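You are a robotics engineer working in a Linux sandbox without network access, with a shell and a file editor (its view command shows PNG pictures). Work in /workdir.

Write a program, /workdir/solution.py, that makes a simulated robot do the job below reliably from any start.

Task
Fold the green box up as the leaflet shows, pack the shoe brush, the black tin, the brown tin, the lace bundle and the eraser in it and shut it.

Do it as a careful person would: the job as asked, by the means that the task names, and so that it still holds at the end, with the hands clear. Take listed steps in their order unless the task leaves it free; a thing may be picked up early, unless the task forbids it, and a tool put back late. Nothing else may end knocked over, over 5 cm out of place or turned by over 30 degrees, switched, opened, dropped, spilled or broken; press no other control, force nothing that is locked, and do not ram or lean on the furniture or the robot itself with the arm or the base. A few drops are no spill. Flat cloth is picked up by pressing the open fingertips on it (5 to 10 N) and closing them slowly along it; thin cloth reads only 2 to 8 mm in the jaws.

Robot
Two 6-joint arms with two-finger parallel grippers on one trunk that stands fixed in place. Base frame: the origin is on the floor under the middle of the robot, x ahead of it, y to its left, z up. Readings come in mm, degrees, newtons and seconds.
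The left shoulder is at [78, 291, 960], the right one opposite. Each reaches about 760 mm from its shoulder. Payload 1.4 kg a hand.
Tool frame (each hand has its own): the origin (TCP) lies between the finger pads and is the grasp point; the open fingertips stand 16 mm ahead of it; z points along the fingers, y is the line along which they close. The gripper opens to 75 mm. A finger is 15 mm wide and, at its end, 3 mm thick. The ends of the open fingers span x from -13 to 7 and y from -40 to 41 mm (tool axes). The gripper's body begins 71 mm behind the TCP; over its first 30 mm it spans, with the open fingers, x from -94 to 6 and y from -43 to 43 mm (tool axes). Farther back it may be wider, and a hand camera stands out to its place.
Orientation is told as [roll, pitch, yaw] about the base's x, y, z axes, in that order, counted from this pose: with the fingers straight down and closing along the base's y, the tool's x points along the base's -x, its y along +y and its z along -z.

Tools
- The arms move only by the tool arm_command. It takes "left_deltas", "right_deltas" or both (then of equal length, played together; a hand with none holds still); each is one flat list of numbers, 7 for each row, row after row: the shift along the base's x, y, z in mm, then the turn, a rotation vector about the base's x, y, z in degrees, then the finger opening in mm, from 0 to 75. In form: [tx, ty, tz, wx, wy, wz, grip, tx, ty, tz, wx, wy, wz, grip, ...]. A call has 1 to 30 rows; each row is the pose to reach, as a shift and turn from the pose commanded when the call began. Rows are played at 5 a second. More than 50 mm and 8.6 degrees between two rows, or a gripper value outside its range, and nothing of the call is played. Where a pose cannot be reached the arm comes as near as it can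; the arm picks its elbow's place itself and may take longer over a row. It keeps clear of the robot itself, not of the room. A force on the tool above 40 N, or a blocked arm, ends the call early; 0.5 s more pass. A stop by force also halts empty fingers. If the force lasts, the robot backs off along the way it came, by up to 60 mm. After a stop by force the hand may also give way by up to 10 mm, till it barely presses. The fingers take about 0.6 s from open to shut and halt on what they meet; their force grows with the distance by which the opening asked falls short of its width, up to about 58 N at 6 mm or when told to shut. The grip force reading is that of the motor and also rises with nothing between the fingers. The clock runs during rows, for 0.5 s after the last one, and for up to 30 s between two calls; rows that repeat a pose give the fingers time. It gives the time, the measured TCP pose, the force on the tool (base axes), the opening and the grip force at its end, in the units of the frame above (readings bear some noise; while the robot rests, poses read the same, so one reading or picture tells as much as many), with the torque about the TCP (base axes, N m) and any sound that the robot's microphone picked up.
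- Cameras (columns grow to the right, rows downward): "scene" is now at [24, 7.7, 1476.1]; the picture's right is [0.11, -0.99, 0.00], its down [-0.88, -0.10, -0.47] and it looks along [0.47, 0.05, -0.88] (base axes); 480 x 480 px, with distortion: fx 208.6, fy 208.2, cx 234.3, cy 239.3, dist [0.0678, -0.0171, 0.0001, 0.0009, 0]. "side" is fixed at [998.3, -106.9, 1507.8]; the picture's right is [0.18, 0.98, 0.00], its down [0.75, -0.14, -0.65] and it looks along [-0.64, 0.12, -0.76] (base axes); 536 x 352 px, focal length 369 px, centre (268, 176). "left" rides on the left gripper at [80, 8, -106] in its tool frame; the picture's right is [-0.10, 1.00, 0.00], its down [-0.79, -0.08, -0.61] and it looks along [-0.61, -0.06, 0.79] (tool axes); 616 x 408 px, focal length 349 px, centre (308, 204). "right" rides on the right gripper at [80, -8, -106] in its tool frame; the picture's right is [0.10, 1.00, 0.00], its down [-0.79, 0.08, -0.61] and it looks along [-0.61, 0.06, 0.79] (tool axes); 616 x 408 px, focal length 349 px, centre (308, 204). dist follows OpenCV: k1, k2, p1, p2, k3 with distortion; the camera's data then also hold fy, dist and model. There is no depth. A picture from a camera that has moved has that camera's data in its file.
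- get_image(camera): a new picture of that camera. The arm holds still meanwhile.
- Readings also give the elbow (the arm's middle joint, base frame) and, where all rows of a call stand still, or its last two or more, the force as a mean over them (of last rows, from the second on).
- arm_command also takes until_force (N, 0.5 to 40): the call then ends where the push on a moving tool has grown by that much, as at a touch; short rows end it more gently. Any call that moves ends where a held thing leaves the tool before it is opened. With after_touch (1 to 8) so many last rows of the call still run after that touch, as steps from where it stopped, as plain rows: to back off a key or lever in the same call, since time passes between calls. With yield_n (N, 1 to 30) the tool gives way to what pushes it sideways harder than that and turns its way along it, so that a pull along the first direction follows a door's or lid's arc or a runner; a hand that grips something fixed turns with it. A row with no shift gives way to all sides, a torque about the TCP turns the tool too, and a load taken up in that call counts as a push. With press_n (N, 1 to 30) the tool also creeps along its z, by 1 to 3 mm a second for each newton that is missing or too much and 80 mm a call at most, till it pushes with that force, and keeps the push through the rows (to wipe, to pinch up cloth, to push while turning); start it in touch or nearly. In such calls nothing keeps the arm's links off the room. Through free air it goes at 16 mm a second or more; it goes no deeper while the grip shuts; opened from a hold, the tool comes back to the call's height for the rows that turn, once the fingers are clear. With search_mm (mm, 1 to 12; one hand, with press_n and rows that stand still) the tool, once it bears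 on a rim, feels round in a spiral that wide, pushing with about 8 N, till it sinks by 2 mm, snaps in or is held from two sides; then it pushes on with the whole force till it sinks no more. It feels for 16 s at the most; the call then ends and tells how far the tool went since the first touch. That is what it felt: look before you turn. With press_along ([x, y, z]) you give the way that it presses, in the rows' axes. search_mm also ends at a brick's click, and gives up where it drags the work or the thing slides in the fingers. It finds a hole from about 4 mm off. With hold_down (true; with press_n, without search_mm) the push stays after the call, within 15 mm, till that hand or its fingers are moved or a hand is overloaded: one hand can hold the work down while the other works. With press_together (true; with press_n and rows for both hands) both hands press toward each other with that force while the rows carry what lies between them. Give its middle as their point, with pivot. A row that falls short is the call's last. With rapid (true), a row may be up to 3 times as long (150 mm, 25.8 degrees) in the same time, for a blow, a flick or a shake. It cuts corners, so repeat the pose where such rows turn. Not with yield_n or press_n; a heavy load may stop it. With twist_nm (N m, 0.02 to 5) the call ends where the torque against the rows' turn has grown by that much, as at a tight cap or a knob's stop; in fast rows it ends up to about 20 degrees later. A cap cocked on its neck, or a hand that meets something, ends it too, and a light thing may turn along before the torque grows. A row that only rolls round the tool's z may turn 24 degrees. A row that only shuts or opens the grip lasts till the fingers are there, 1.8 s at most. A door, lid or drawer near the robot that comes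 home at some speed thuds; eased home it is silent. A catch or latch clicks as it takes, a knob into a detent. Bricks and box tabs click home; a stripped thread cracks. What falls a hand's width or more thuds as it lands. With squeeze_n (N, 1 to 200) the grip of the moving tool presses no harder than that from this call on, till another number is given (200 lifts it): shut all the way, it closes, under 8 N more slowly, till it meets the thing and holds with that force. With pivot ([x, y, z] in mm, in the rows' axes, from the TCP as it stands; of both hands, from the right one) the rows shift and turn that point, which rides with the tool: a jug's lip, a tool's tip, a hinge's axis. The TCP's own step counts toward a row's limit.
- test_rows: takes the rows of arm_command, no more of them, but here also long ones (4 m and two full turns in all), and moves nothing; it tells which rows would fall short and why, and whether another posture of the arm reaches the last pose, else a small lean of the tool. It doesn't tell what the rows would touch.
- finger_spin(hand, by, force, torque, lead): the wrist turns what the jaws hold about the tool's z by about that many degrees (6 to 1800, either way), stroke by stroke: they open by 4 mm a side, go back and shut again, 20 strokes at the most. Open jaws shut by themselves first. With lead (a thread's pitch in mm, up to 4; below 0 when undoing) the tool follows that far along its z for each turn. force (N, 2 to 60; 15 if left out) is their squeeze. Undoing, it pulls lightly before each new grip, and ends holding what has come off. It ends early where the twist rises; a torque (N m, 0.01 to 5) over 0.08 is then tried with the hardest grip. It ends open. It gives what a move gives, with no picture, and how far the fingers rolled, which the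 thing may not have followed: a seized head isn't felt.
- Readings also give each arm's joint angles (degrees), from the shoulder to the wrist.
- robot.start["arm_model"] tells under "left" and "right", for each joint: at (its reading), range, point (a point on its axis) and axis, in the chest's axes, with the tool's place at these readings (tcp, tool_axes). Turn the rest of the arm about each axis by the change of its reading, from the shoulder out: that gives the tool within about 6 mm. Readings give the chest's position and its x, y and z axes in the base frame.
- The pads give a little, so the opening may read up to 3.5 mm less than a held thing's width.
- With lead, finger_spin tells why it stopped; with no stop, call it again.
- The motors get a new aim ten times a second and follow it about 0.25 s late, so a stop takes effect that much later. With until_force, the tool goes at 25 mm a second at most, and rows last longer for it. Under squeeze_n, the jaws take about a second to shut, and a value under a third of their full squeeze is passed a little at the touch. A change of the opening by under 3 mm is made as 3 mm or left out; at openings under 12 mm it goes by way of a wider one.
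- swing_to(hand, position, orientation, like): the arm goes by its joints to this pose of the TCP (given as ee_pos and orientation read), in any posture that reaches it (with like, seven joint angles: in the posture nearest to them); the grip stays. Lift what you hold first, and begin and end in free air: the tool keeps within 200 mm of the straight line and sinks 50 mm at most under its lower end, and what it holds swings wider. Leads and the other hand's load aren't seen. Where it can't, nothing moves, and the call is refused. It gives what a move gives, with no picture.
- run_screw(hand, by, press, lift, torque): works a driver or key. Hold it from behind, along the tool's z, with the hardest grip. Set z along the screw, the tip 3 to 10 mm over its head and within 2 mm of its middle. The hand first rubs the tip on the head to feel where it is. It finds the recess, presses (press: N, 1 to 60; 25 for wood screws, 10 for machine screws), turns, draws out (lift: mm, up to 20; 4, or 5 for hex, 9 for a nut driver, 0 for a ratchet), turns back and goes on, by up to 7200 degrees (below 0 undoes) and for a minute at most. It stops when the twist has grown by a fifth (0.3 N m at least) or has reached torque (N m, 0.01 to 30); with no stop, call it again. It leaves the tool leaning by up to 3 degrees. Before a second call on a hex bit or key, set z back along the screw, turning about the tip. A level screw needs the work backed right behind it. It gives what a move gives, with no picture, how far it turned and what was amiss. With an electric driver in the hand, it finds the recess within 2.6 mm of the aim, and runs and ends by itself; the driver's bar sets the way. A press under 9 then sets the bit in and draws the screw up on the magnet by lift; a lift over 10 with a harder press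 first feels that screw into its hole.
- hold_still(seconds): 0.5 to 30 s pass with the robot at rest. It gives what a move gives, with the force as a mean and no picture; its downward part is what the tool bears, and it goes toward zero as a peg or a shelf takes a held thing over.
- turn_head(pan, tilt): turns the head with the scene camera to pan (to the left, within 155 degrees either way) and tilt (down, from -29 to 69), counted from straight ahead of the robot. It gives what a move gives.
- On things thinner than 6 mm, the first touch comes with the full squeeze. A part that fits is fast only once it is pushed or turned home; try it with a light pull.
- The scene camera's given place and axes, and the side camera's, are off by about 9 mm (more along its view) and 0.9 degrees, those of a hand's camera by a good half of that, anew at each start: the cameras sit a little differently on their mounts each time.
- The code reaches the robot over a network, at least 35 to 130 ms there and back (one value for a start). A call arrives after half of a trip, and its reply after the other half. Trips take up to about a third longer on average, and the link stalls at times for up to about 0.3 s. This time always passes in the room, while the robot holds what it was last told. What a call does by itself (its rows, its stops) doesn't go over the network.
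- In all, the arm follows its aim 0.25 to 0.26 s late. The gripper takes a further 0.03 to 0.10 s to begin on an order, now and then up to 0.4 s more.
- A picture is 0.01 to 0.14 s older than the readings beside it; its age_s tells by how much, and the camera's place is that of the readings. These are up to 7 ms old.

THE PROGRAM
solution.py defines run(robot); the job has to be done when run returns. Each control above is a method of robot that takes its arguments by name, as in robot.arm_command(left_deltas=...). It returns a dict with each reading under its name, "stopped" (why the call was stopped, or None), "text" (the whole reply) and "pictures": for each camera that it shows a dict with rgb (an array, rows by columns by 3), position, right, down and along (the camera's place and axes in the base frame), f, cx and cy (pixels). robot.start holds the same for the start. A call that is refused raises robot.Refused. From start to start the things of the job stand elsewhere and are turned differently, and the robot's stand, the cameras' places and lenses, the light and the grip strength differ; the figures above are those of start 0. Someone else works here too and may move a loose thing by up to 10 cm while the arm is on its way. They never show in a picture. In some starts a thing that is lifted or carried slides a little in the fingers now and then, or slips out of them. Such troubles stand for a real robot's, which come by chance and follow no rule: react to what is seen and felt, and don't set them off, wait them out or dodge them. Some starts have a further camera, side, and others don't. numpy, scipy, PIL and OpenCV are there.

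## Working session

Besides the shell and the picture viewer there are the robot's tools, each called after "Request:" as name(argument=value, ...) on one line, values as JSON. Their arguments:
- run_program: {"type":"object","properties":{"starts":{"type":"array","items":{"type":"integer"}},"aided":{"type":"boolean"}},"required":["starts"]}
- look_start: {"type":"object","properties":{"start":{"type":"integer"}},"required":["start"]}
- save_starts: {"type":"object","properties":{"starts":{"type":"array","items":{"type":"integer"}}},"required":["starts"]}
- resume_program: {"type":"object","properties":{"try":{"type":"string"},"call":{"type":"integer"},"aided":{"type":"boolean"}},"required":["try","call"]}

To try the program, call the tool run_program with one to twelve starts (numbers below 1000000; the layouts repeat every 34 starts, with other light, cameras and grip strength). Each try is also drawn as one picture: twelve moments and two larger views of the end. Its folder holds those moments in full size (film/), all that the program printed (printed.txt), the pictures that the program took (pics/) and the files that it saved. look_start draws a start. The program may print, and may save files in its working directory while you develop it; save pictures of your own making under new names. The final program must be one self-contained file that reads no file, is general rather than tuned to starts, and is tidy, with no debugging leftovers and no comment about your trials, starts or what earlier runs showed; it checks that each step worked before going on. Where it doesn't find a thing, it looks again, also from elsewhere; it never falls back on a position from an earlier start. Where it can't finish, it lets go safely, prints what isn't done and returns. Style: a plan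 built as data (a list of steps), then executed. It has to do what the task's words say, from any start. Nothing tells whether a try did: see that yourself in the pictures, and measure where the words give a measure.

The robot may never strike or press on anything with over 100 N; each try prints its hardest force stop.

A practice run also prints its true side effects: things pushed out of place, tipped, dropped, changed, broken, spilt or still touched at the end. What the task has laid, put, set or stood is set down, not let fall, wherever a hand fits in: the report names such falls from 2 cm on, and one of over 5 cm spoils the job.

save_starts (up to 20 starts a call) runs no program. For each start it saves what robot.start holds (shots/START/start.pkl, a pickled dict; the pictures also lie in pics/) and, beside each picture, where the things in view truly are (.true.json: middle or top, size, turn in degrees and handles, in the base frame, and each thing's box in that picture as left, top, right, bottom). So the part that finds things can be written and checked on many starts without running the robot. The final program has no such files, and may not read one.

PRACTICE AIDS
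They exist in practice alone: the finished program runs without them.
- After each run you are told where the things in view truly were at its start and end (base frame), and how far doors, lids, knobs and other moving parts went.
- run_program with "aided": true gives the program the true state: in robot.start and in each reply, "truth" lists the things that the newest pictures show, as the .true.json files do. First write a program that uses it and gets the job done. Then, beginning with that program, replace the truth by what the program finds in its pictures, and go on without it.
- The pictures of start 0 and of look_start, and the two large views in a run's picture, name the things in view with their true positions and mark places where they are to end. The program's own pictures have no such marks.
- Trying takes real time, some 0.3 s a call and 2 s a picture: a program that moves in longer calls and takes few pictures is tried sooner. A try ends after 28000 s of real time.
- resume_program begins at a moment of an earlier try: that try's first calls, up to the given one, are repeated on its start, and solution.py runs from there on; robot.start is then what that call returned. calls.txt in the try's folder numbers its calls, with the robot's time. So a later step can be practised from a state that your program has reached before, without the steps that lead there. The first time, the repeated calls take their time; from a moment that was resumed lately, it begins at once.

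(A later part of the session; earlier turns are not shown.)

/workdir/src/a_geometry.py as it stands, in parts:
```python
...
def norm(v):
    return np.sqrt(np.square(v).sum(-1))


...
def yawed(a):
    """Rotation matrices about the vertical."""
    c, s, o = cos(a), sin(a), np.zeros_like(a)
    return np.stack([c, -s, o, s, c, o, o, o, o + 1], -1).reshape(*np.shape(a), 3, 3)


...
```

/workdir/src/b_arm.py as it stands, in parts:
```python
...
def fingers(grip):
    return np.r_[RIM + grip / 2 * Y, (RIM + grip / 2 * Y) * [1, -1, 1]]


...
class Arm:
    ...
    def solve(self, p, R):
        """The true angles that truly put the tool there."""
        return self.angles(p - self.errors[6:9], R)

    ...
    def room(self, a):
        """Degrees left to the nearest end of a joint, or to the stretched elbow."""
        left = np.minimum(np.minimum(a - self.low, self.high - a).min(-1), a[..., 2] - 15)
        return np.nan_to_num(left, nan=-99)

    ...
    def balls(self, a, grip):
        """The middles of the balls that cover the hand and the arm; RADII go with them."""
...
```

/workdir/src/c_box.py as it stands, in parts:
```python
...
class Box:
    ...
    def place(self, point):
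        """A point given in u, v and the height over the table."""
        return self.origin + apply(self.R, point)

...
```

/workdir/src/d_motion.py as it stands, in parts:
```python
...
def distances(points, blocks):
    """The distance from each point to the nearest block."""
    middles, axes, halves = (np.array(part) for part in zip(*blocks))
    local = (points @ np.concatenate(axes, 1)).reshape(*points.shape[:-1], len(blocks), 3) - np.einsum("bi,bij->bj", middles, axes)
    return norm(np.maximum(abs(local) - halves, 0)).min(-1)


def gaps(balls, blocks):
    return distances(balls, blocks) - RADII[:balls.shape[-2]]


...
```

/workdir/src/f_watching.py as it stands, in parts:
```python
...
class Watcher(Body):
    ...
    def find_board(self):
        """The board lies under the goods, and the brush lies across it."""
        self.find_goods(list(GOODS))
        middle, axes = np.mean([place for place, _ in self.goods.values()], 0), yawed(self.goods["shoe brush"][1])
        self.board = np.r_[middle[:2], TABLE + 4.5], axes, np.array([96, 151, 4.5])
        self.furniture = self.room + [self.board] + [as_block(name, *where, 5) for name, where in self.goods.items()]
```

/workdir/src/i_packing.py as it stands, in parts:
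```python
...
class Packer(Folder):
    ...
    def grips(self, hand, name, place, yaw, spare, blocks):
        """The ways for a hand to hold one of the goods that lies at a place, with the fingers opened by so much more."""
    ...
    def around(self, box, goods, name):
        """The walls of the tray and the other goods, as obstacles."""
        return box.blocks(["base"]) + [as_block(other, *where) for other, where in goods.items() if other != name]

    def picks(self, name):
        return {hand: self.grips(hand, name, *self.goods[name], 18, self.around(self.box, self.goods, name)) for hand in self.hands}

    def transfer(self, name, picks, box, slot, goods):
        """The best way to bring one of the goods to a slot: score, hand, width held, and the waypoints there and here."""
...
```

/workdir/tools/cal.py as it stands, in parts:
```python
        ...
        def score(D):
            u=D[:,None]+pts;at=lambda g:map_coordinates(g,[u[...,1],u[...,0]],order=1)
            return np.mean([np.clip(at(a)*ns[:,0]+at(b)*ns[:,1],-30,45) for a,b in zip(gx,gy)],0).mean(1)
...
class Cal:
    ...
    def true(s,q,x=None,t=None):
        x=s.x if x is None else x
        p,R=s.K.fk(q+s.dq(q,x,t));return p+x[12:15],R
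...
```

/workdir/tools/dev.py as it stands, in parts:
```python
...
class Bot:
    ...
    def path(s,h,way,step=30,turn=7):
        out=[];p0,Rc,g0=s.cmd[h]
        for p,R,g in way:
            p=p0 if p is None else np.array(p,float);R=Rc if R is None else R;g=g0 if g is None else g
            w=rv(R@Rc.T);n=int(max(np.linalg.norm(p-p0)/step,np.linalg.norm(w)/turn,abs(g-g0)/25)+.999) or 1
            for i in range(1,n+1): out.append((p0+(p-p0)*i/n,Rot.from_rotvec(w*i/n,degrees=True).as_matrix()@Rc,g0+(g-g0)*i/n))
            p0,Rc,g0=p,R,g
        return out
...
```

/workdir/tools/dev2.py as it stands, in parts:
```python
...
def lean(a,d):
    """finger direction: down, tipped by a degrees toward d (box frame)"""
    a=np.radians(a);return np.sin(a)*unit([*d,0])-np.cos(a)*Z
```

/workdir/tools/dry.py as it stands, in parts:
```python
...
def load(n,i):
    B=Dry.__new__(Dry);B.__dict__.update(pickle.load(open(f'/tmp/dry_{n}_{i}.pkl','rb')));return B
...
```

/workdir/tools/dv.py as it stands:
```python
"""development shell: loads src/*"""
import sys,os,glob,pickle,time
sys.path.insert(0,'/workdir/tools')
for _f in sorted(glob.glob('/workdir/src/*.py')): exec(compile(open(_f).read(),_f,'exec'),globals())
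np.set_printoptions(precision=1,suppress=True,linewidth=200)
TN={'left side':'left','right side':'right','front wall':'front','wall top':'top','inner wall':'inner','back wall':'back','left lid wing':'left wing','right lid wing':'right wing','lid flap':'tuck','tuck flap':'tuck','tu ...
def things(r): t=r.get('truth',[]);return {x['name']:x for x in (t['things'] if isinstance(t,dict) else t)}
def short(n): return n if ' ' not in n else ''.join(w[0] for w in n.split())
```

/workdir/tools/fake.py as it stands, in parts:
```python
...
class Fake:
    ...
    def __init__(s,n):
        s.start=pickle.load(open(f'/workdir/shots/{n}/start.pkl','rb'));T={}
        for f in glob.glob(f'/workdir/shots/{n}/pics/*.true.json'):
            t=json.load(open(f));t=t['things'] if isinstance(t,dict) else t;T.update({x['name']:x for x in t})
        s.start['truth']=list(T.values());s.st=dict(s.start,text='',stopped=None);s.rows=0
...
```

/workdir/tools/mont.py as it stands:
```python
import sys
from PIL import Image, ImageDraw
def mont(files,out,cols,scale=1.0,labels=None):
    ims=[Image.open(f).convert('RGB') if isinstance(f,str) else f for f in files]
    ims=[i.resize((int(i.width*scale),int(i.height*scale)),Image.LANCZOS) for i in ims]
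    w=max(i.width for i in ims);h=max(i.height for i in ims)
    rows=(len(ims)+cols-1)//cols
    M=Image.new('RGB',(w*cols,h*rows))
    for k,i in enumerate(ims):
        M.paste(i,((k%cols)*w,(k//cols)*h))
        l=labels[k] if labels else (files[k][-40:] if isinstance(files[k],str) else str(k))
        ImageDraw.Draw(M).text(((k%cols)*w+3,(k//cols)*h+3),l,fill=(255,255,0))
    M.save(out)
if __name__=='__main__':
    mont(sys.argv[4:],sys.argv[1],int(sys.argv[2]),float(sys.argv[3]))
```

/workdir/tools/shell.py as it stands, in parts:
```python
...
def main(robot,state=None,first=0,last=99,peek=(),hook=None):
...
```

```bash
cd /workdir && cat solution.py && grep -E "^[0-9]+ " runs/072_start3/log.txt | cut -c1-110 && cat tools/all.sh
```

```text
import sys
sys.path.insert(0,'/workdir/tools')
from shell import *
def run(robot): main(robot,'/workdir/runs/072_start3/state_13.pkl',first=15)
0 raise the right side #63 t=146 real=191 cpu=9 rows=568
1 raise the left side #93 t=210 real=301 cpu=10 rows=770
2 fold the right front ear in #230 t=622 real=947 cpu=177 rows=1693
3 fold the left front ear in #296 t=760 real=1149 cpu=181 rows=2095
4 fold the right back ear in #318 t=813 real=1222 cpu=183 rows=2265
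5 raise the front wall #354 t=882 real=1342 cpu=190 rows=2458
6 roll the front wall over its ears and lock it #398 t=993 real=1536 cpu=213 rows=2769
7 fold the left back ear in #445 t=1093 real=1710 cpu=230 rows=3076
8 raise the back wall #482 t=1175 real=1871 cpu=245 rows=3294
9 raise the lid #501 t=1220 real=1946 cpu=254 rows=3396
10 fold the right wing in #536 t=1317 real=2126 cpu=283 rows=3628
11 fold the left wing in #592 t=1426 real=2334 cpu=293 rows=3930
12 fold the tuck in #662 t=1563 real=2589 cpu=311 rows=4303
13 pack the shoe brush #697 t=1636 real=2715 cpu=321 rows=4506
#!/bin/bash
# all.sh layouts...: dry runs on two cores, results in /tmp/dry/N.txt
mkdir -p /tmp/dry; cd /workdir
echo "$@" | tr ' ' '\n' | xargs -P2 -I{} sh -c './py tools/dry.py {} > /tmp/dry/{}.txt 2>&1'
for n in "$@"; do cat /tmp/dry/$n.txt; done
```

```bash
cd /workdir && cat > solution.py <<'E'
import sys
sys.path.insert(0,'/workdir/tools')
from shell import *
def hook(B):
    B.goods={};B.board=None;B.find_board()
def run(robot): main(robot,'/workdir/runs/072_start3/state_13.pkl',first=15,hook=hook)
E
./py -c "import solution" && cp -r src /tmp/src_bak_1500 && (nohup tools/all.sh 1 2 3 4 6 9 11 12 15 16 17 18 19 21 22 23 25 27 28 29 31 32 > /tmp/all.txt 2>&1 &) ; echo started
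```

```text
started
```

Request:
resume_program(try="072_start3", call=697, aided=true)

```text
start 3: the program ran to its end; ended at 1722 s after 35 calls; force stops 0; side effects: none; picture: runs/078_start3/film.png
truly, at the start (base frame, mm): green box middle [342.0, 208.0, 741.0], turned 81.0 degrees; shoe brush middle [614.0, -18.0, 760.0], turned -44.0 degrees; green box inside top [340.0, 208.0, 743.0], turned 81.0 degrees; black tin middle [647.0, 82.0, 759.0], turned -44.0 degrees; brown tin middle [712.0, 19.0, 759.0], turned -44.0 degrees; lace bundle middle [515.0, -62.0, 758.0], turned -44.0 degrees; eraser middle [586.0, -130.0, 759.0], turned -44.0 degrees; green box back wall middle [225.0, 226.0, 741.0], turned to -0.0 degrees (shut 90.0, open 0.0); green box left side middle [322.0, 81.0, 741.0], turned to 0.0 degrees (shut 90.0, open 0.0); green box left back ear middle [206.0, 99.0, 741.0], turned to 0.0 degrees (shut 90.0, open 0.0); yellow left-foot shoe last middle [501.0, -627.0, 1074.0], turned 141.0 degrees; green box front wall middle [459.0, 189.0, 741.0], turned to -0.0 degrees (shut 90.0, open 0.0); green box right side middle [362.0, 334.0, 741.0], turned to 0.0 degrees (shut 90.0, open 0.0); green box left front ear middle [438.0, 63.0, 741.0], turned to -0.0 degrees (shut 90.0, open 0.0); green box right back ear middle [246.0, 352.0, 741.0], turned to 0.0 degrees (shut 90.0, open 0.0); green box lid middle [114.0, 243.0, 741.0], turned to -0.0 degrees (shut 90.0, open 0.0)
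truly, at the end (base frame, mm): green box middle [374.0, 170.0, 741.0], turned -162.0 degrees; shoe brush middle [614.0, -18.0, 760.0], turned -44.0 degrees; green box inside top [374.0, 168.0, 743.0], turned -162.0 degrees; black tin middle [647.0, 82.0, 759.0], turned -44.0 degrees; brown tin middle [712.0, 19.0, 759.0], turned -44.0 degrees; eraser middle [586.0, -130.0, 759.0], turned -44.0 degrees; green box wall top middle [346.0, 254.0, 795.0], turned to 79.0 degrees (shut 90.0, open 0.0); green box front wall middle [345.0, 257.0, 768.0], turned to 89.6 degrees (shut 90.0, open 0.0); green box inner wall middle [347.0, 250.0, 770.0], turned to 100.0 degrees (shut 90.0, open 0.0); yellow left-foot shoe last middle [501.0, -627.0, 1074.0], turned 141.0 degrees; yellow duster middle [334.0, 701.0, 756.0], its own corners [[372.0, 807.0, 741.0], [433.0, 709.0, 741.0], [413.0, 637.0, 771.0], [252.0, 625.0, 741.0]], 36% lying open; box leaflet middle [565.0, 453.0, 873.0], turned -50.0 degrees; yellow right-foot shoe last middle [593.0, -536.0, 1074.0], turned 144.0 degrees; green box right side middle [277.0, 137.0, 768.0], turned to 88.7 degrees (shut 90.0, open 0.0); green box lid flap middle [446.0, -47.0, 925.0], turned to 76.3 degrees (shut 90.0, open 0.0); green box right lid wing middle [339.0, -27.0, 855.0], turned to 94.0 degrees (shut 90.0, open 0.0)
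truly, parts that move: green box back wall turns from 90 (shut) to 0 (open) degrees: -0 at the start, -0 to 34 on the way, 34 at the end; green box left side turns from 90 (shut) to 0 (open) degrees: 0 at the start, 0 to 91.4 on the way, 91.4 at the end; green box left back ear turns from 90 (shut) to 0 (open) degrees: 0 at the start, 0 to 88 on the way, 88 at the end; green box front wall turns from 90 (shut) to 0 (open) degrees: -0 at the start, -0 to 89.6 on the way, 89.6 at the end; green box right side turns from 90 (shut) to 0 (open) degrees: 0 at the start, 0 to 88.7 on the way, 88.7 at the end; green box left front ear turns from 90 (shut) to 0 (open) degrees: -0 at the start, -0 to -0 on the way, -0 at the end; green box right back ear turns from 90 (shut) to 0 (open) degrees: 0 at the start, 0 to 86.3 on the way, 86.3 at the end; green box lid turns from 90 (shut) to 0 (open) degrees: -0 at the start, -0 to 17.8 on the way, 17.8 at the end
stopped at 15: could not pack the shoe brush t=1722 real=166
```

```bash
cd /workdir && cut -c1-170 runs/078_start3/log.txt | head -40
```

```text
   spot shoe  p1 [-9. -6.] -3
   spot black p1 [-12. -17.] 0
   spot brown p1 [-15. -12.] 0
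   miss lace  p1
   miss erase p1
   miss lace  p2
   miss erase p2
   miss lace  p3
   miss erase p3
   miss lace  p4
   miss erase p4
   spot lace  p5 [-9. -7.] 2
   spot erase p5 [-8. -5.] 1
15 pack the shoe brush #708 t=1654 real=34 cpu=5 rows=55
pack the shoe brush: the hands find no room to pack the shoe brush
  #713 see 0.92 p9 [ 374.  170. -162.] e [-6. -2.  1.] 
pack the shoe brush: the hands find no room to pack the shoe brush
pack the shoe brush: the hands find no room to pack the shoe brush
pack the shoe brush: the hands find no room to pack the shoe brush
pack the shoe brush: the hands find no room to pack the shoe brush
pack the shoe brush: the hands find no room to pack the shoe brush
stopped at 15: could not pack the shoe brush
```

```bash
cd /workdir && cat tools/dry.py | head -70; cat > /tmp/a.py <<'E'
import sys;sys.path.insert(0,'/workdir/tools')
from rep import *
d=pickle.load(open('/workdir/runs/078_start3/state_15.pkl','rb'));B=Job.__new__(Job);B.__dict__.update(d)
box=B.box;print(box.where,{k:round(v) for k,v in box.folds.items()})
for n in GOODS:
    t=time.time();p=B.picks(n);t=time.time()-t
    far=Box(300,700,0,box.folds);q={h:B.grips(h,n,*B.goods[n],18,B.around(far,B.goods,n)) for h in B.hands}
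    print(n,B.goods[n][0].round(),[(len(g.score),g.score.max(initial=0).round()) for g in p.values()],'nobox',[(len(g.score),g.score.max(initial=0).round(),g.lean.min(initial=99)) for g in q.values()],round(t,3))
    for k,sl in enumerate(ARRANGEMENTS):
        s=sl[n];th=[B.grips(h,n,box.place((*s[:2],3)),box.yaw+s[2],9,B.around(box,{},n)) for h in B.hands]
        print('    ',k,[(len(g.score),g.score.max(initial=0).round(),g.lean.max(initial=-99)) for g in th],round(B.transfer(n,p,box,s,{})[0]),round(B.transfer(n,q,box,s,{})[0]))
E
./py /tmp/a.py 2>&1 | sed 's/np.float64//g'
```

```text
"""dry run against an ideal robot: python3 tools/dry.py START..."""
from dv import *
from fake import Fake
_act=Hand.actual
Hand.actual=lambda h: getattr(h,'target',None) if hasattr(h,'target') else _act(h)
class Dry(Job):
    def __init__(s,n):
        r=Fake(n);super().__init__(r);T=s.T=things(r.start);g=T['green box'];s.box=Box(*g['centre'][:2],g['yaw']);s.out=[]
        s.note_furniture(s.picture('scene'));s.find_board();s.stand_back()
    def find_goods(s,names):
        for n in names: t=s.T[n];s.goods[n]=np.r_[t['centre'][:2],749.],t['yaw']+90*(n=='eraser')
    def see(s,*a): return 1,dict.fromkeys(PANELS,1)
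    def picture(s,n):
        r=super().picture(n)
        return r
    def inspect(s,*a): pass
    def grasp(s,h,g,**o): super().grasp(h,g,**o);h.opening=60 if g==50 else g or s.width
    def pinch(s,h,m,t): s.width=t-1;super().pinch(h,m,t)
    def start_side(s,n): s.width=60;super().start_side(n)
    def fetch(s,n,slot): r=super().fetch(n,slot);s.width=r[1];s.out.append(f'{r[0].name[0]}{s.transfer(n,s.picks(n),s.box,slot,s.goods)[0]:.0f}');return r
    def work(s,h,w,*a,**k):
        super().work(h,w,*a,**k)
        if k.get('rest')==4: h.opening=8.5
    def choose(s,*a): s.last=r=super().choose(*a);return r
    def begin(s,h,m,*a):
        s.out.append(f'{h.name[0] if h else "-"}{s.last[0]:.0f}');return super().begin(h,m,*a)
    def shift(s,p): s.out.append('>%d,%d,%d'%tuple(p-s.box.where));super().shift(p)
def go(n,B=None,steps=None,save=None):
    B=B or Dry(n);t00=time.process_time()
    for i,st in enumerate(PLAN):
        if steps and i not in steps: continue
        if save: pickle.dump({k:v for k,v in B.__dict__.items() if k not in('last',)},open(f'/tmp/dry_{n}_{i}.pkl','wb'))
        B.out=[];t=time.process_time()
        try:
            for k in range(3):
                if not done(B,st,0): st.action(B,st.thing);B.look(st.goal,st.loose)
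        except Exception as e:
            print(f'{i}:',*B.out,'FAIL',repr(e) if not isinstance(e,Trouble) else e,B.box.where.round(),end=' ');break
        print(f'{i}:',*B.out,f'({time.process_time()-t:.0f})' if time.process_time()-t>25 else '',end='| ',flush=True)
    print('cpu',round(time.process_time()-t00),'rows',B.robot.rows//2);return B
def load(n,i):
    B=Dry.__new__(Dry);B.__dict__.update(pickle.load(open(f'/tmp/dry_{n}_{i}.pkl','rb')));return B
if __name__=='__main__':
    for n in sys.argv[1:]: print(n,end=') ');go(int(n),save=True)
[368.7 167.6 199.1] {'base': 0, 'front': 85, 'top': 87, 'inner': 88, 'back': 33, 'lid': 19, 'tuck': 76, 'left': 92, 'left front ear': 85, 'left back ear': 90, 'left wing': 95, 'right': 89, 'right front ear': 84, 'right back ear': 88, 'right wing': 94}
shoe brush [605. -24. 749.] [(0, (0.0)), (0, (0.0))] nobox [(53, (27.0), (28.0)), (0, (0.0), (99.0))] 0.04
     0 [(96, (30.0), (42.0)), (12, (15.0), (42.0))] 0 19
     1 [(96, (30.0), (42.0)), (12, (15.0), (42.0))] 0 19
     2 [(107, (30.0), (35.0)), (13, (16.0), (35.0))] 0 0
     3 [(107, (30.0), (35.0)), (13, (16.0), (35.0))] 0 0
black tin [635.  65. 749.] [(6, (27.0)), (0, (0.0))] nobox [(15, (28.0), (35.0)), (0, (0.0), (99.0))] 0.016
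     0 [(19, (24.0), (49.0)), (1, (0.0), (35.0))] 21 24
     1 [(19, (24.0), (49.0)), (1, (0.0), (35.0))] 21 24
     2 [(40, (30.0), (35.0)), (15, (30.0), (28.0))] 21 23
     3 [(40, (30.0), (35.0)), (15, (30.0), (28.0))] 21 23
brown tin [697.   7. 749.] [(0, (0.0)), (0, (0.0))] nobox [(0, (0.0), (99.0)), (0, (0.0), (99.0))] 0.009
     0 [(104, (30.0), (49.0)), (22, (29.0), (49.0))] 0 0
     1 [(104, (30.0), (49.0)), (22, (29.0), (49.0))] 0 0
     2 [(105, (30.0), (49.0)), (21, (29.0), (49.0))] 0 0
     3 [(105, (30.0), (49.0)), (21, (29.0), (49.0))] 0 0
lace bundle [506. -69. 749.] [(0, (0.0)), (0, (0.0))] nobox [(94, (28.0), (21.0)), (218, (30.0), (-14.0))] 0.127
     0 [(72, (20.0), (42.0)), (23, (20.0), (21.0))] 0 20
     1 [(121, (20.0), (49.0)), (28, (17.0), (42.0))] 0 19
     2 [(57, (20.0), (42.0)), (0, (0.0), (-99.0))] 0 17
     3 [(99, (20.0), (49.0)), (1, (2.0), (35.0))] 0 17
eraser [ 578. -135.  749.] [(0, (0.0)), (24, (29.0))] nobox [(3, (5.0), (49.0)), (37, (29.0), (-14.0))] 0.013
     0 [(25, (29.0), (21.0)), (3, (12.0), (14.0))] 2 2
     1 [(12, (22.0), (21.0)), (4, (18.0), (14.0))] 19 19
     2 [(15, (29.0), (35.0)), (0, (0.0), (-99.0))] 0 0
     3 [(11, (14.0), (35.0)), (4, (4.0), (35.0))] 5 5
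```

```bash
cd /workdir && cat > /tmp/a.py <<'E'
import sys;sys.path.insert(0,'/workdir/tools')
from rep import *
d=pickle.load(open('/workdir/runs/078_start3/state_15.pkl','rb'));B=Job.__new__(Job);B.__dict__.update(d)
name='brown tin';place,yaw=B.goods[name];far=Box(300,700,0,B.box.folds);blocks=B.around(far,B.goods,name)
for hand in B.hands:
  print(hand.name,hand.errors[6:9].round(),hand.lengths.round(),hand.wrist.round())
  for lean in (28,35,42,49,56,63,70):
    turn=np.arange(0,360,15.);R=yawed(turn)@rot(-lean*Y)@DOWN;opening=73
    pts=(fingers(73)[::4]-GRIP)@R.swapaxes(1,2);over=2.5-pts[...,2].min(1);p=place+over[:,None]*Z-R@GRIP;pts+=(place+over[:,None]*Z)[:,None]
    a=hand.solve(np.array([p,p+90*Z,p+15*Z-55*R[...,2]]),R);room=hand.room(a);i=room.min(0).argmax()
    b=hand.balls(a[:,i],73.)
    print(lean,turn[i],room[:,i].round(),a[0,i].round(),'over',over[i].round(),'room',gaps(b,B.room).min().round(),'tbl',gaps(b,blocks+[B.board,TABLETOP])[...,FINGERS:].min().round(),'fing',distances(pts[i],blocks).min().round())
for n in range(34):
    T={}
    for f in glob.glob(f'/workdir/shots/{n}/pics/*.true.json'):
        j=json.load(open(f))
        for t in (j if isinstance(j,list) else j.get('things',[])): T[t['name']]=t
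    print(n,[int(min(norm(np.array(T[k]['centre'][:2])-[78,s*291]) for s in (1,-1))) for k in ('shoe brush','black tin','brown tin','eraser')],end='; ')
E
./py /tmp/a.py 2>&1 | sed 's/np.float64//g'; cat /tmp/dry/{1,2,3,4}.txt
```

```text
left [ 6. -0. -0.] [ 20. 264. 252.  74.] [ -44.   -0. -166.]
28 0.0 [-99. -99. -99.] [-27.  nan  nan  nan  12. -24.] over 14.0 room nan tbl nan fing 14.0
35 0.0 [-99. -99. -99.] [-27.  nan  nan  nan  15. -23.] over 14.0 room nan tbl nan fing 11.0
42 0.0 [-99. -99. -99.] [-28.  nan  nan  nan  18. -22.] over 14.0 room nan tbl nan fing 9.0
49 0.0 [-99. -99.  15.] [-29.  nan  nan  nan  21. -20.] over 14.0 room nan tbl nan fing 7.0
56 330.0 [18. 14. 44.] [-24. -13.  33.  15.  -5.   3.] over 14.0 room 40.0 tbl 3.0 fing 12.0
63 330.0 [30. 30. 54.] [-24. -16.  45.  -1.  -6.   3.] over 14.0 room 43.0 tbl -16.0 fing 7.0
70 330.0 [37. 40. 50.] [-23. -16.  52. -16.  -6.   2.] over 13.0 room 42.0 tbl -17.0 fing 1.0
right [-2. -1.  2.] [ 20. 264. 252.  74.] [ -44.   -0. -166.]
28 0.0 [-99. -99. -99.] [ 27.  nan  nan  nan -12.  25.] over 14.0 room nan tbl nan fing 14.0
35 0.0 [-99. -99. -99.] [ 28.  nan  nan  nan -16.  24.] over 14.0 room nan tbl nan fing 11.0
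42 0.0 [-99. -99. -99.] [ 29.  nan  nan  nan -19.  22.] over 14.0 room nan tbl nan fing 9.0
49 0.0 [-99. -99.  -3.] [ 30.  nan  nan  nan -22.  21.] over 14.0 room nan tbl nan fing 7.0
56 30.0 [ 5. -1. 37.] [25. -7. 20. 21.  4. -3.] over 14.0 room 34.0 tbl -6.0 fing 9.0
63 30.0 [21. 22. 48.] [ 25. -12.  36.   3.   5.  -2.] over 14.0 room 40.0 tbl -17.0 fing 6.0
70 30.0 [30. 33. 53.] [ 25. -13.  45. -12.   5.  -2.] over 13.0 room 41.0 tbl -17.0 fing 1.0
0 [591, 607, 695, 549]; 1 [564, 617, 669, 502]; 2 [551, 618, 657, 488]; 3 [601, 606, 689, 532]; 4 [589, 657, 694, 537]; 5 [459, 531, 565, 397]; 6 [524, 552, 614, 419]; 7 [496, 579, 599, 423]; 8 [527, 458, 423, 489]; 9 [559, 552, 636, 484]; 10 [521, 585, 626, 462]; 11 [594, 617, 690, 503]; 12 [524, 595, 629, 470]; 13 [528, 575, 633, 486]; 14 [414, 505, 514, 329]; 15 [554, 538, 622, 524]; 16 [621, 625, 707, 548]; 17 [555, 637, 659, 482]; 18 [529, 497, 429, 576]; 19 [622, 604, 691, 571]; 20 [520, 584, 625, 475]; 21 [560, 639, 662, 478]; 22 [598, 593, 676, 530]; 23 [576, 625, 673, 481]; 24 [539, 465, 450, 527]; 25 [512, 569, 616, 479]; 26 [505, 441, 400, 581]; 27 [567, 559, 640, 553]; 28 [593, 607, 684, 507]; 29 [525, 508, 592, 481]; 30 [489, 569, 593, 421]; 31 [558, 594, 663, 495]; 32 [577, 581, 666, 508]; 33 [512, 579, 617, 464]; 1) 0: l30 | 1: l30 | 2: l30 | 3: r18 | 4: l19 l27 | 5: r30 | 6: >40,22,-9 r30 l30 | 7: r20 | 8: r17 | 9: >-3,-142,-81 l30 l23 | 10: l30 | 11: l19 | 12: >-17,20,50 r30 l20 l10 | 13: >40,2,-27 r30 l20 >-7,7,7 l30 l18 | 14: l23 | 15: r3 | 16: l3 | 17: FAIL the hands find no room to pack the brown tin [396.  99.   1.] cpu 80 rows 3187
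2) 0: l30 | 1: l29 | 2: l30 | 3: r21 | 4: l19 l12 | 5: r25 | 6: >62,4,-25 l30 l30 | 7: r23 | 8: r13 | 9: >115,-33,83 l30 r19 >-44,-13,14 l30 r24 >6,41,-9 l30 r21 (50)| 10: >24,-15,0 l30 l22 | 11: >-148,-97,50 l30 r20 (35)| 12: >18,1,12 l30 r20 r18 | 13: >-56,-1,-22 l30 r20 >13,30,-14 l30 r18 | 14: >64,60,42 l30 r26 | 15: >34,-31,-49 l30 r15 | 16: l11 | 17: r8 | 18: r6 | 19: r16 | 20: >5,-11,-47 l30 l27 | cpu 168 rows 4531
3) 0: l30 | 1: l30 | 2: l30 | 3: r17 | 4: l19 l13 l24 | 5: l19 l24 l24 | 6: >47,0,-30 l30 l30 | 7: >-49,-18,-17 l30 r28 | 8: r23 | 9: >-5,-130,-43 l30 l15 | 10: l29 | 11: l20 | 12: >27,22,27 l30 l20 >20,45,16 r30 l18 | 13: >56,-13,0 r30 l20 l18 | 14: >6,87,-17 r30 l23 | 15: l13 | 16: l13 | 17: FAIL the hands find no room to pack the brown tin [445. 203.  17.] cpu 104 rows 3747
4) 0: l30 | 1: l30 | 2: l30 | 3: r15 | 4: >-32,-84,-23 l30 r30 | 5: r26 | 6: l30 | 7: r26 | 8: >19,10,25 l30 r20 | 9: >47,-139,-80 l30 l23 (26)| 10: >-13,15,14 r30 l29 | 11: l18 | 12: >13,6,21 r30 l20 >-15,30,7 r30 l18 | 13: >66,16,6 r30 l20 l18 | 14: >-4,90,39 l22 r25 | 15: FAIL the hands find no room to pack the shoe brush [440. 117.  71.] cpu 110 rows 3046
```

```bash
cd /workdir && cat > /tmp/a.py <<'E'
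import sys;sys.path.insert(0,'/workdir/tools')
from rep import *
d=pickle.load(open('/workdir/runs/078_start3/state_15.pkl','rb'));B=Job.__new__(Job);B.__dict__.update(d)
hand=B.left;print(hand.low.round(),hand.high.round())
for lean in (-42,-35,-28,-21,-14,0,21,35,42,49,52,56,59):
  out=[]
  for tilt in (0,10,-10):
    turn=np.arange(0,360,5.);R=yawed(turn)@rot(tilt*X)@rot(-lean*Y)@DOWN
    over=2.5-((fingers(60)[::4]-GRIP)@R.swapaxes(1,2))[...,2].min(1);best=None
    for r in range(560,760,4):
        p=np.array([78+r,291,749])+over[:,None]*Z-R@GRIP;a=hand.solve(np.array([p,p+40*Z]),R);room=hand.room(a).min(0)
        if room.max()>3: i=room.argmax();best=r,int(turn[i]),a[0,i,3:].round(),round(over[i]),round(gaps(hand.balls(a[0,i],73.),[TABLETOP])[FINGERS:].min())
    out.append(best)
  print(lean,*out)
E
./py /tmp/a.py 2>&1 | sed 's/np.float64//g;s/array//g'; cat /tmp/dry/{6,9,11,12,15,16}.txt | grep -oE "^[0-9]+\)|1[5-9]: .*|[0-9]+: [^|]*FAIL.*"
```

```text
[-173. -178.  -12.  -74.  -88. -118.] [148.  28. 161. 102.  88. 118.]
-42 (596, 120, ([  63.,  -40., -113.]), 19, 29) (620, 240, ([ 55.,  37., 111.]), 27, 34) (624, 120, ([  53.,  -36., -113.]), 28, 34)
-35 (588, 120, ([  66.,  -33., -112.]), 11, 36) (616, 240, ([ 58.,  30., 111.]), 16, 37) (620, 120, ([  56.,  -29., -113.]), 17, 37)
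-28 (576, 120, ([  68.,  -26., -112.]), 11, 50) (608, 240, ([ 60.,  23., 111.]), 16, 50) (612, 120, ([  59.,  -22., -113.]), 17, 51)
-21 (568, 120, ([  73.,  -19., -113.]), 11, 63) (600, 240, ([ 63.,  16., 112.]), 16, 63) (604, 120, ([  63.,  -15., -114.]), 17, 64)
-14 None (592, 240, ([ 67.,   9., 113.]), 16, 75) (592, 120, ([  66.,   -9., -115.]), 17, 76)
0 None (564, 245, ([ 73.,  -4., 111.]), 16, 96) (564, 115, ([  73.,    4., -113.]), 16, 96)
21 None (572, 315, ([60., -7., 44.]), 18, 96) (572, 40, ([ 59.,   6., -41.]), 18, 96)
35 (620, 0, ([47.,  1., -1.]), 14, 59) (624, 340, ([44., -3., 21.]), 19, 63) (624, 20, ([ 44.,   4., -22.]), 19, 64)
42 (648, 0, ([38.,  1., -1.]), 14, 41) (652, 345, ([37., -2., 17.]), 19, 46) (652, 15, ([ 37.,   3., -18.]), 20, 46)
49 (672, 0, ([28.,  1., -1.]), 14, 22) (676, 345, ([28., -4., 17.]), 19, 27) (676, 10, ([ 28.,   1., -14.]), 20, 27)
52 (684, 0, ([26.,  1., -1.]), 14, 14) (688, 350, ([26., -1., 13.]), 19, 19) (688, 10, ([ 26.,   2., -14.]), 20, 19)
56 (696, 0, ([20.,  1., -0.]), 14, 3) (700, 350, ([21., -2., 13.]), 19, 8) (700, 10, ([ 21.,   3., -14.]), 19, 8)
59 (704, 0, ([16.,  1., -0.]), 14, -5) (708, 350, ([17., -3., 13.]), 19, 0) (708, 10, ([ 17.,   4., -14.]), 19, 0)
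6)
15: l25 | 16: l31 | 17: l27 | 18: l20 | 19: l20 | 20: l26 | cpu 113 rows 4620
9)cat: /tmp/dry/12.txt: No such file or directory
cat: /tmp/dry/15.txt: No such file or directory
cat: /tmp/dry/16.txt: No such file or directory
```

```bash
cd /workdir && cat /tmp/dry/{9,11,12,15,16,17,18,19,21,22,23,25,27,28,29,31,32}.txt 2>/dev/null | grep -oE "^[0-9]+\)|[0-9]+: [^|]*FAIL.*|cpu.*" | tr '\n' ' ' | sed 's/the hands find no room//g'; pgrep -f dry.py | wc -l; cat tools/ed.py tools/dv.py; grep -n "goods" src/*.py | grep -v '"""' | cut -c1-60 | wc -l
```

```text
9) cpu 115 rows 4070 11) 17: FAIL  to pack the brown tin [457. 189.  77.] cpu 128 rows 3775 12) 15: FAIL  to pack the shoe brush [456.  66. 195.] cpu 137 rows 3064 15) cpu 115 rows 4272 16) 5
"""exact replacements in src files"""
import glob
def rep(f,a,b,n=1):
    p=glob.glob(f'/workdir/src/{f}_*.py')[0] if len(f)==1 else '/workdir/'+f;s=open(p).read()
    assert s.count(a)==n,(f,s.count(a),a[:70]);open(p,'w').write(s.replace(a,b))
def cut(f,a,b,new=''):
    """replace from the start of a up to (not including) b"""
    p=glob.glob(f'/workdir/src/{f}_*.py')[0] if len(f)==1 else '/workdir/'+f;s=open(p).read()
    assert s.count(a)==1,(f,s.count(a),a[:70]);i=s.index(a);j=s.index(b,i+1) if b else len(s);open(p,'w').write(s[:i]+new+s[j:]);return s[i:j]
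"""development shell: loads src/*"""
import sys,os,glob,pickle,time
sys.path.insert(0,'/workdir/tools')
for _f in sorted(glob.glob('/workdir/src/*.py')): exec(compile(open(_f).read(),_f,'exec'),globals())
np.set_printoptions(precision=1,suppress=True,linewidth=200)
TN={'left side':'left','right side':'right','front wall':'front','wall top':'top','inner wall':'inner','back wall':'back','left lid wing':'left wing','right lid wing':'right wing','lid flap':'tuck','tuck flap':'tuck','tuck':'tuck'}
def things(r): t=r.get('truth',[]);return {x['name']:x for x in (t['things'] if isinstance(t,dict) else t)}
def short(n): return n if ' ' not in n else ''.join(w[0] for w in n.split())
33
```

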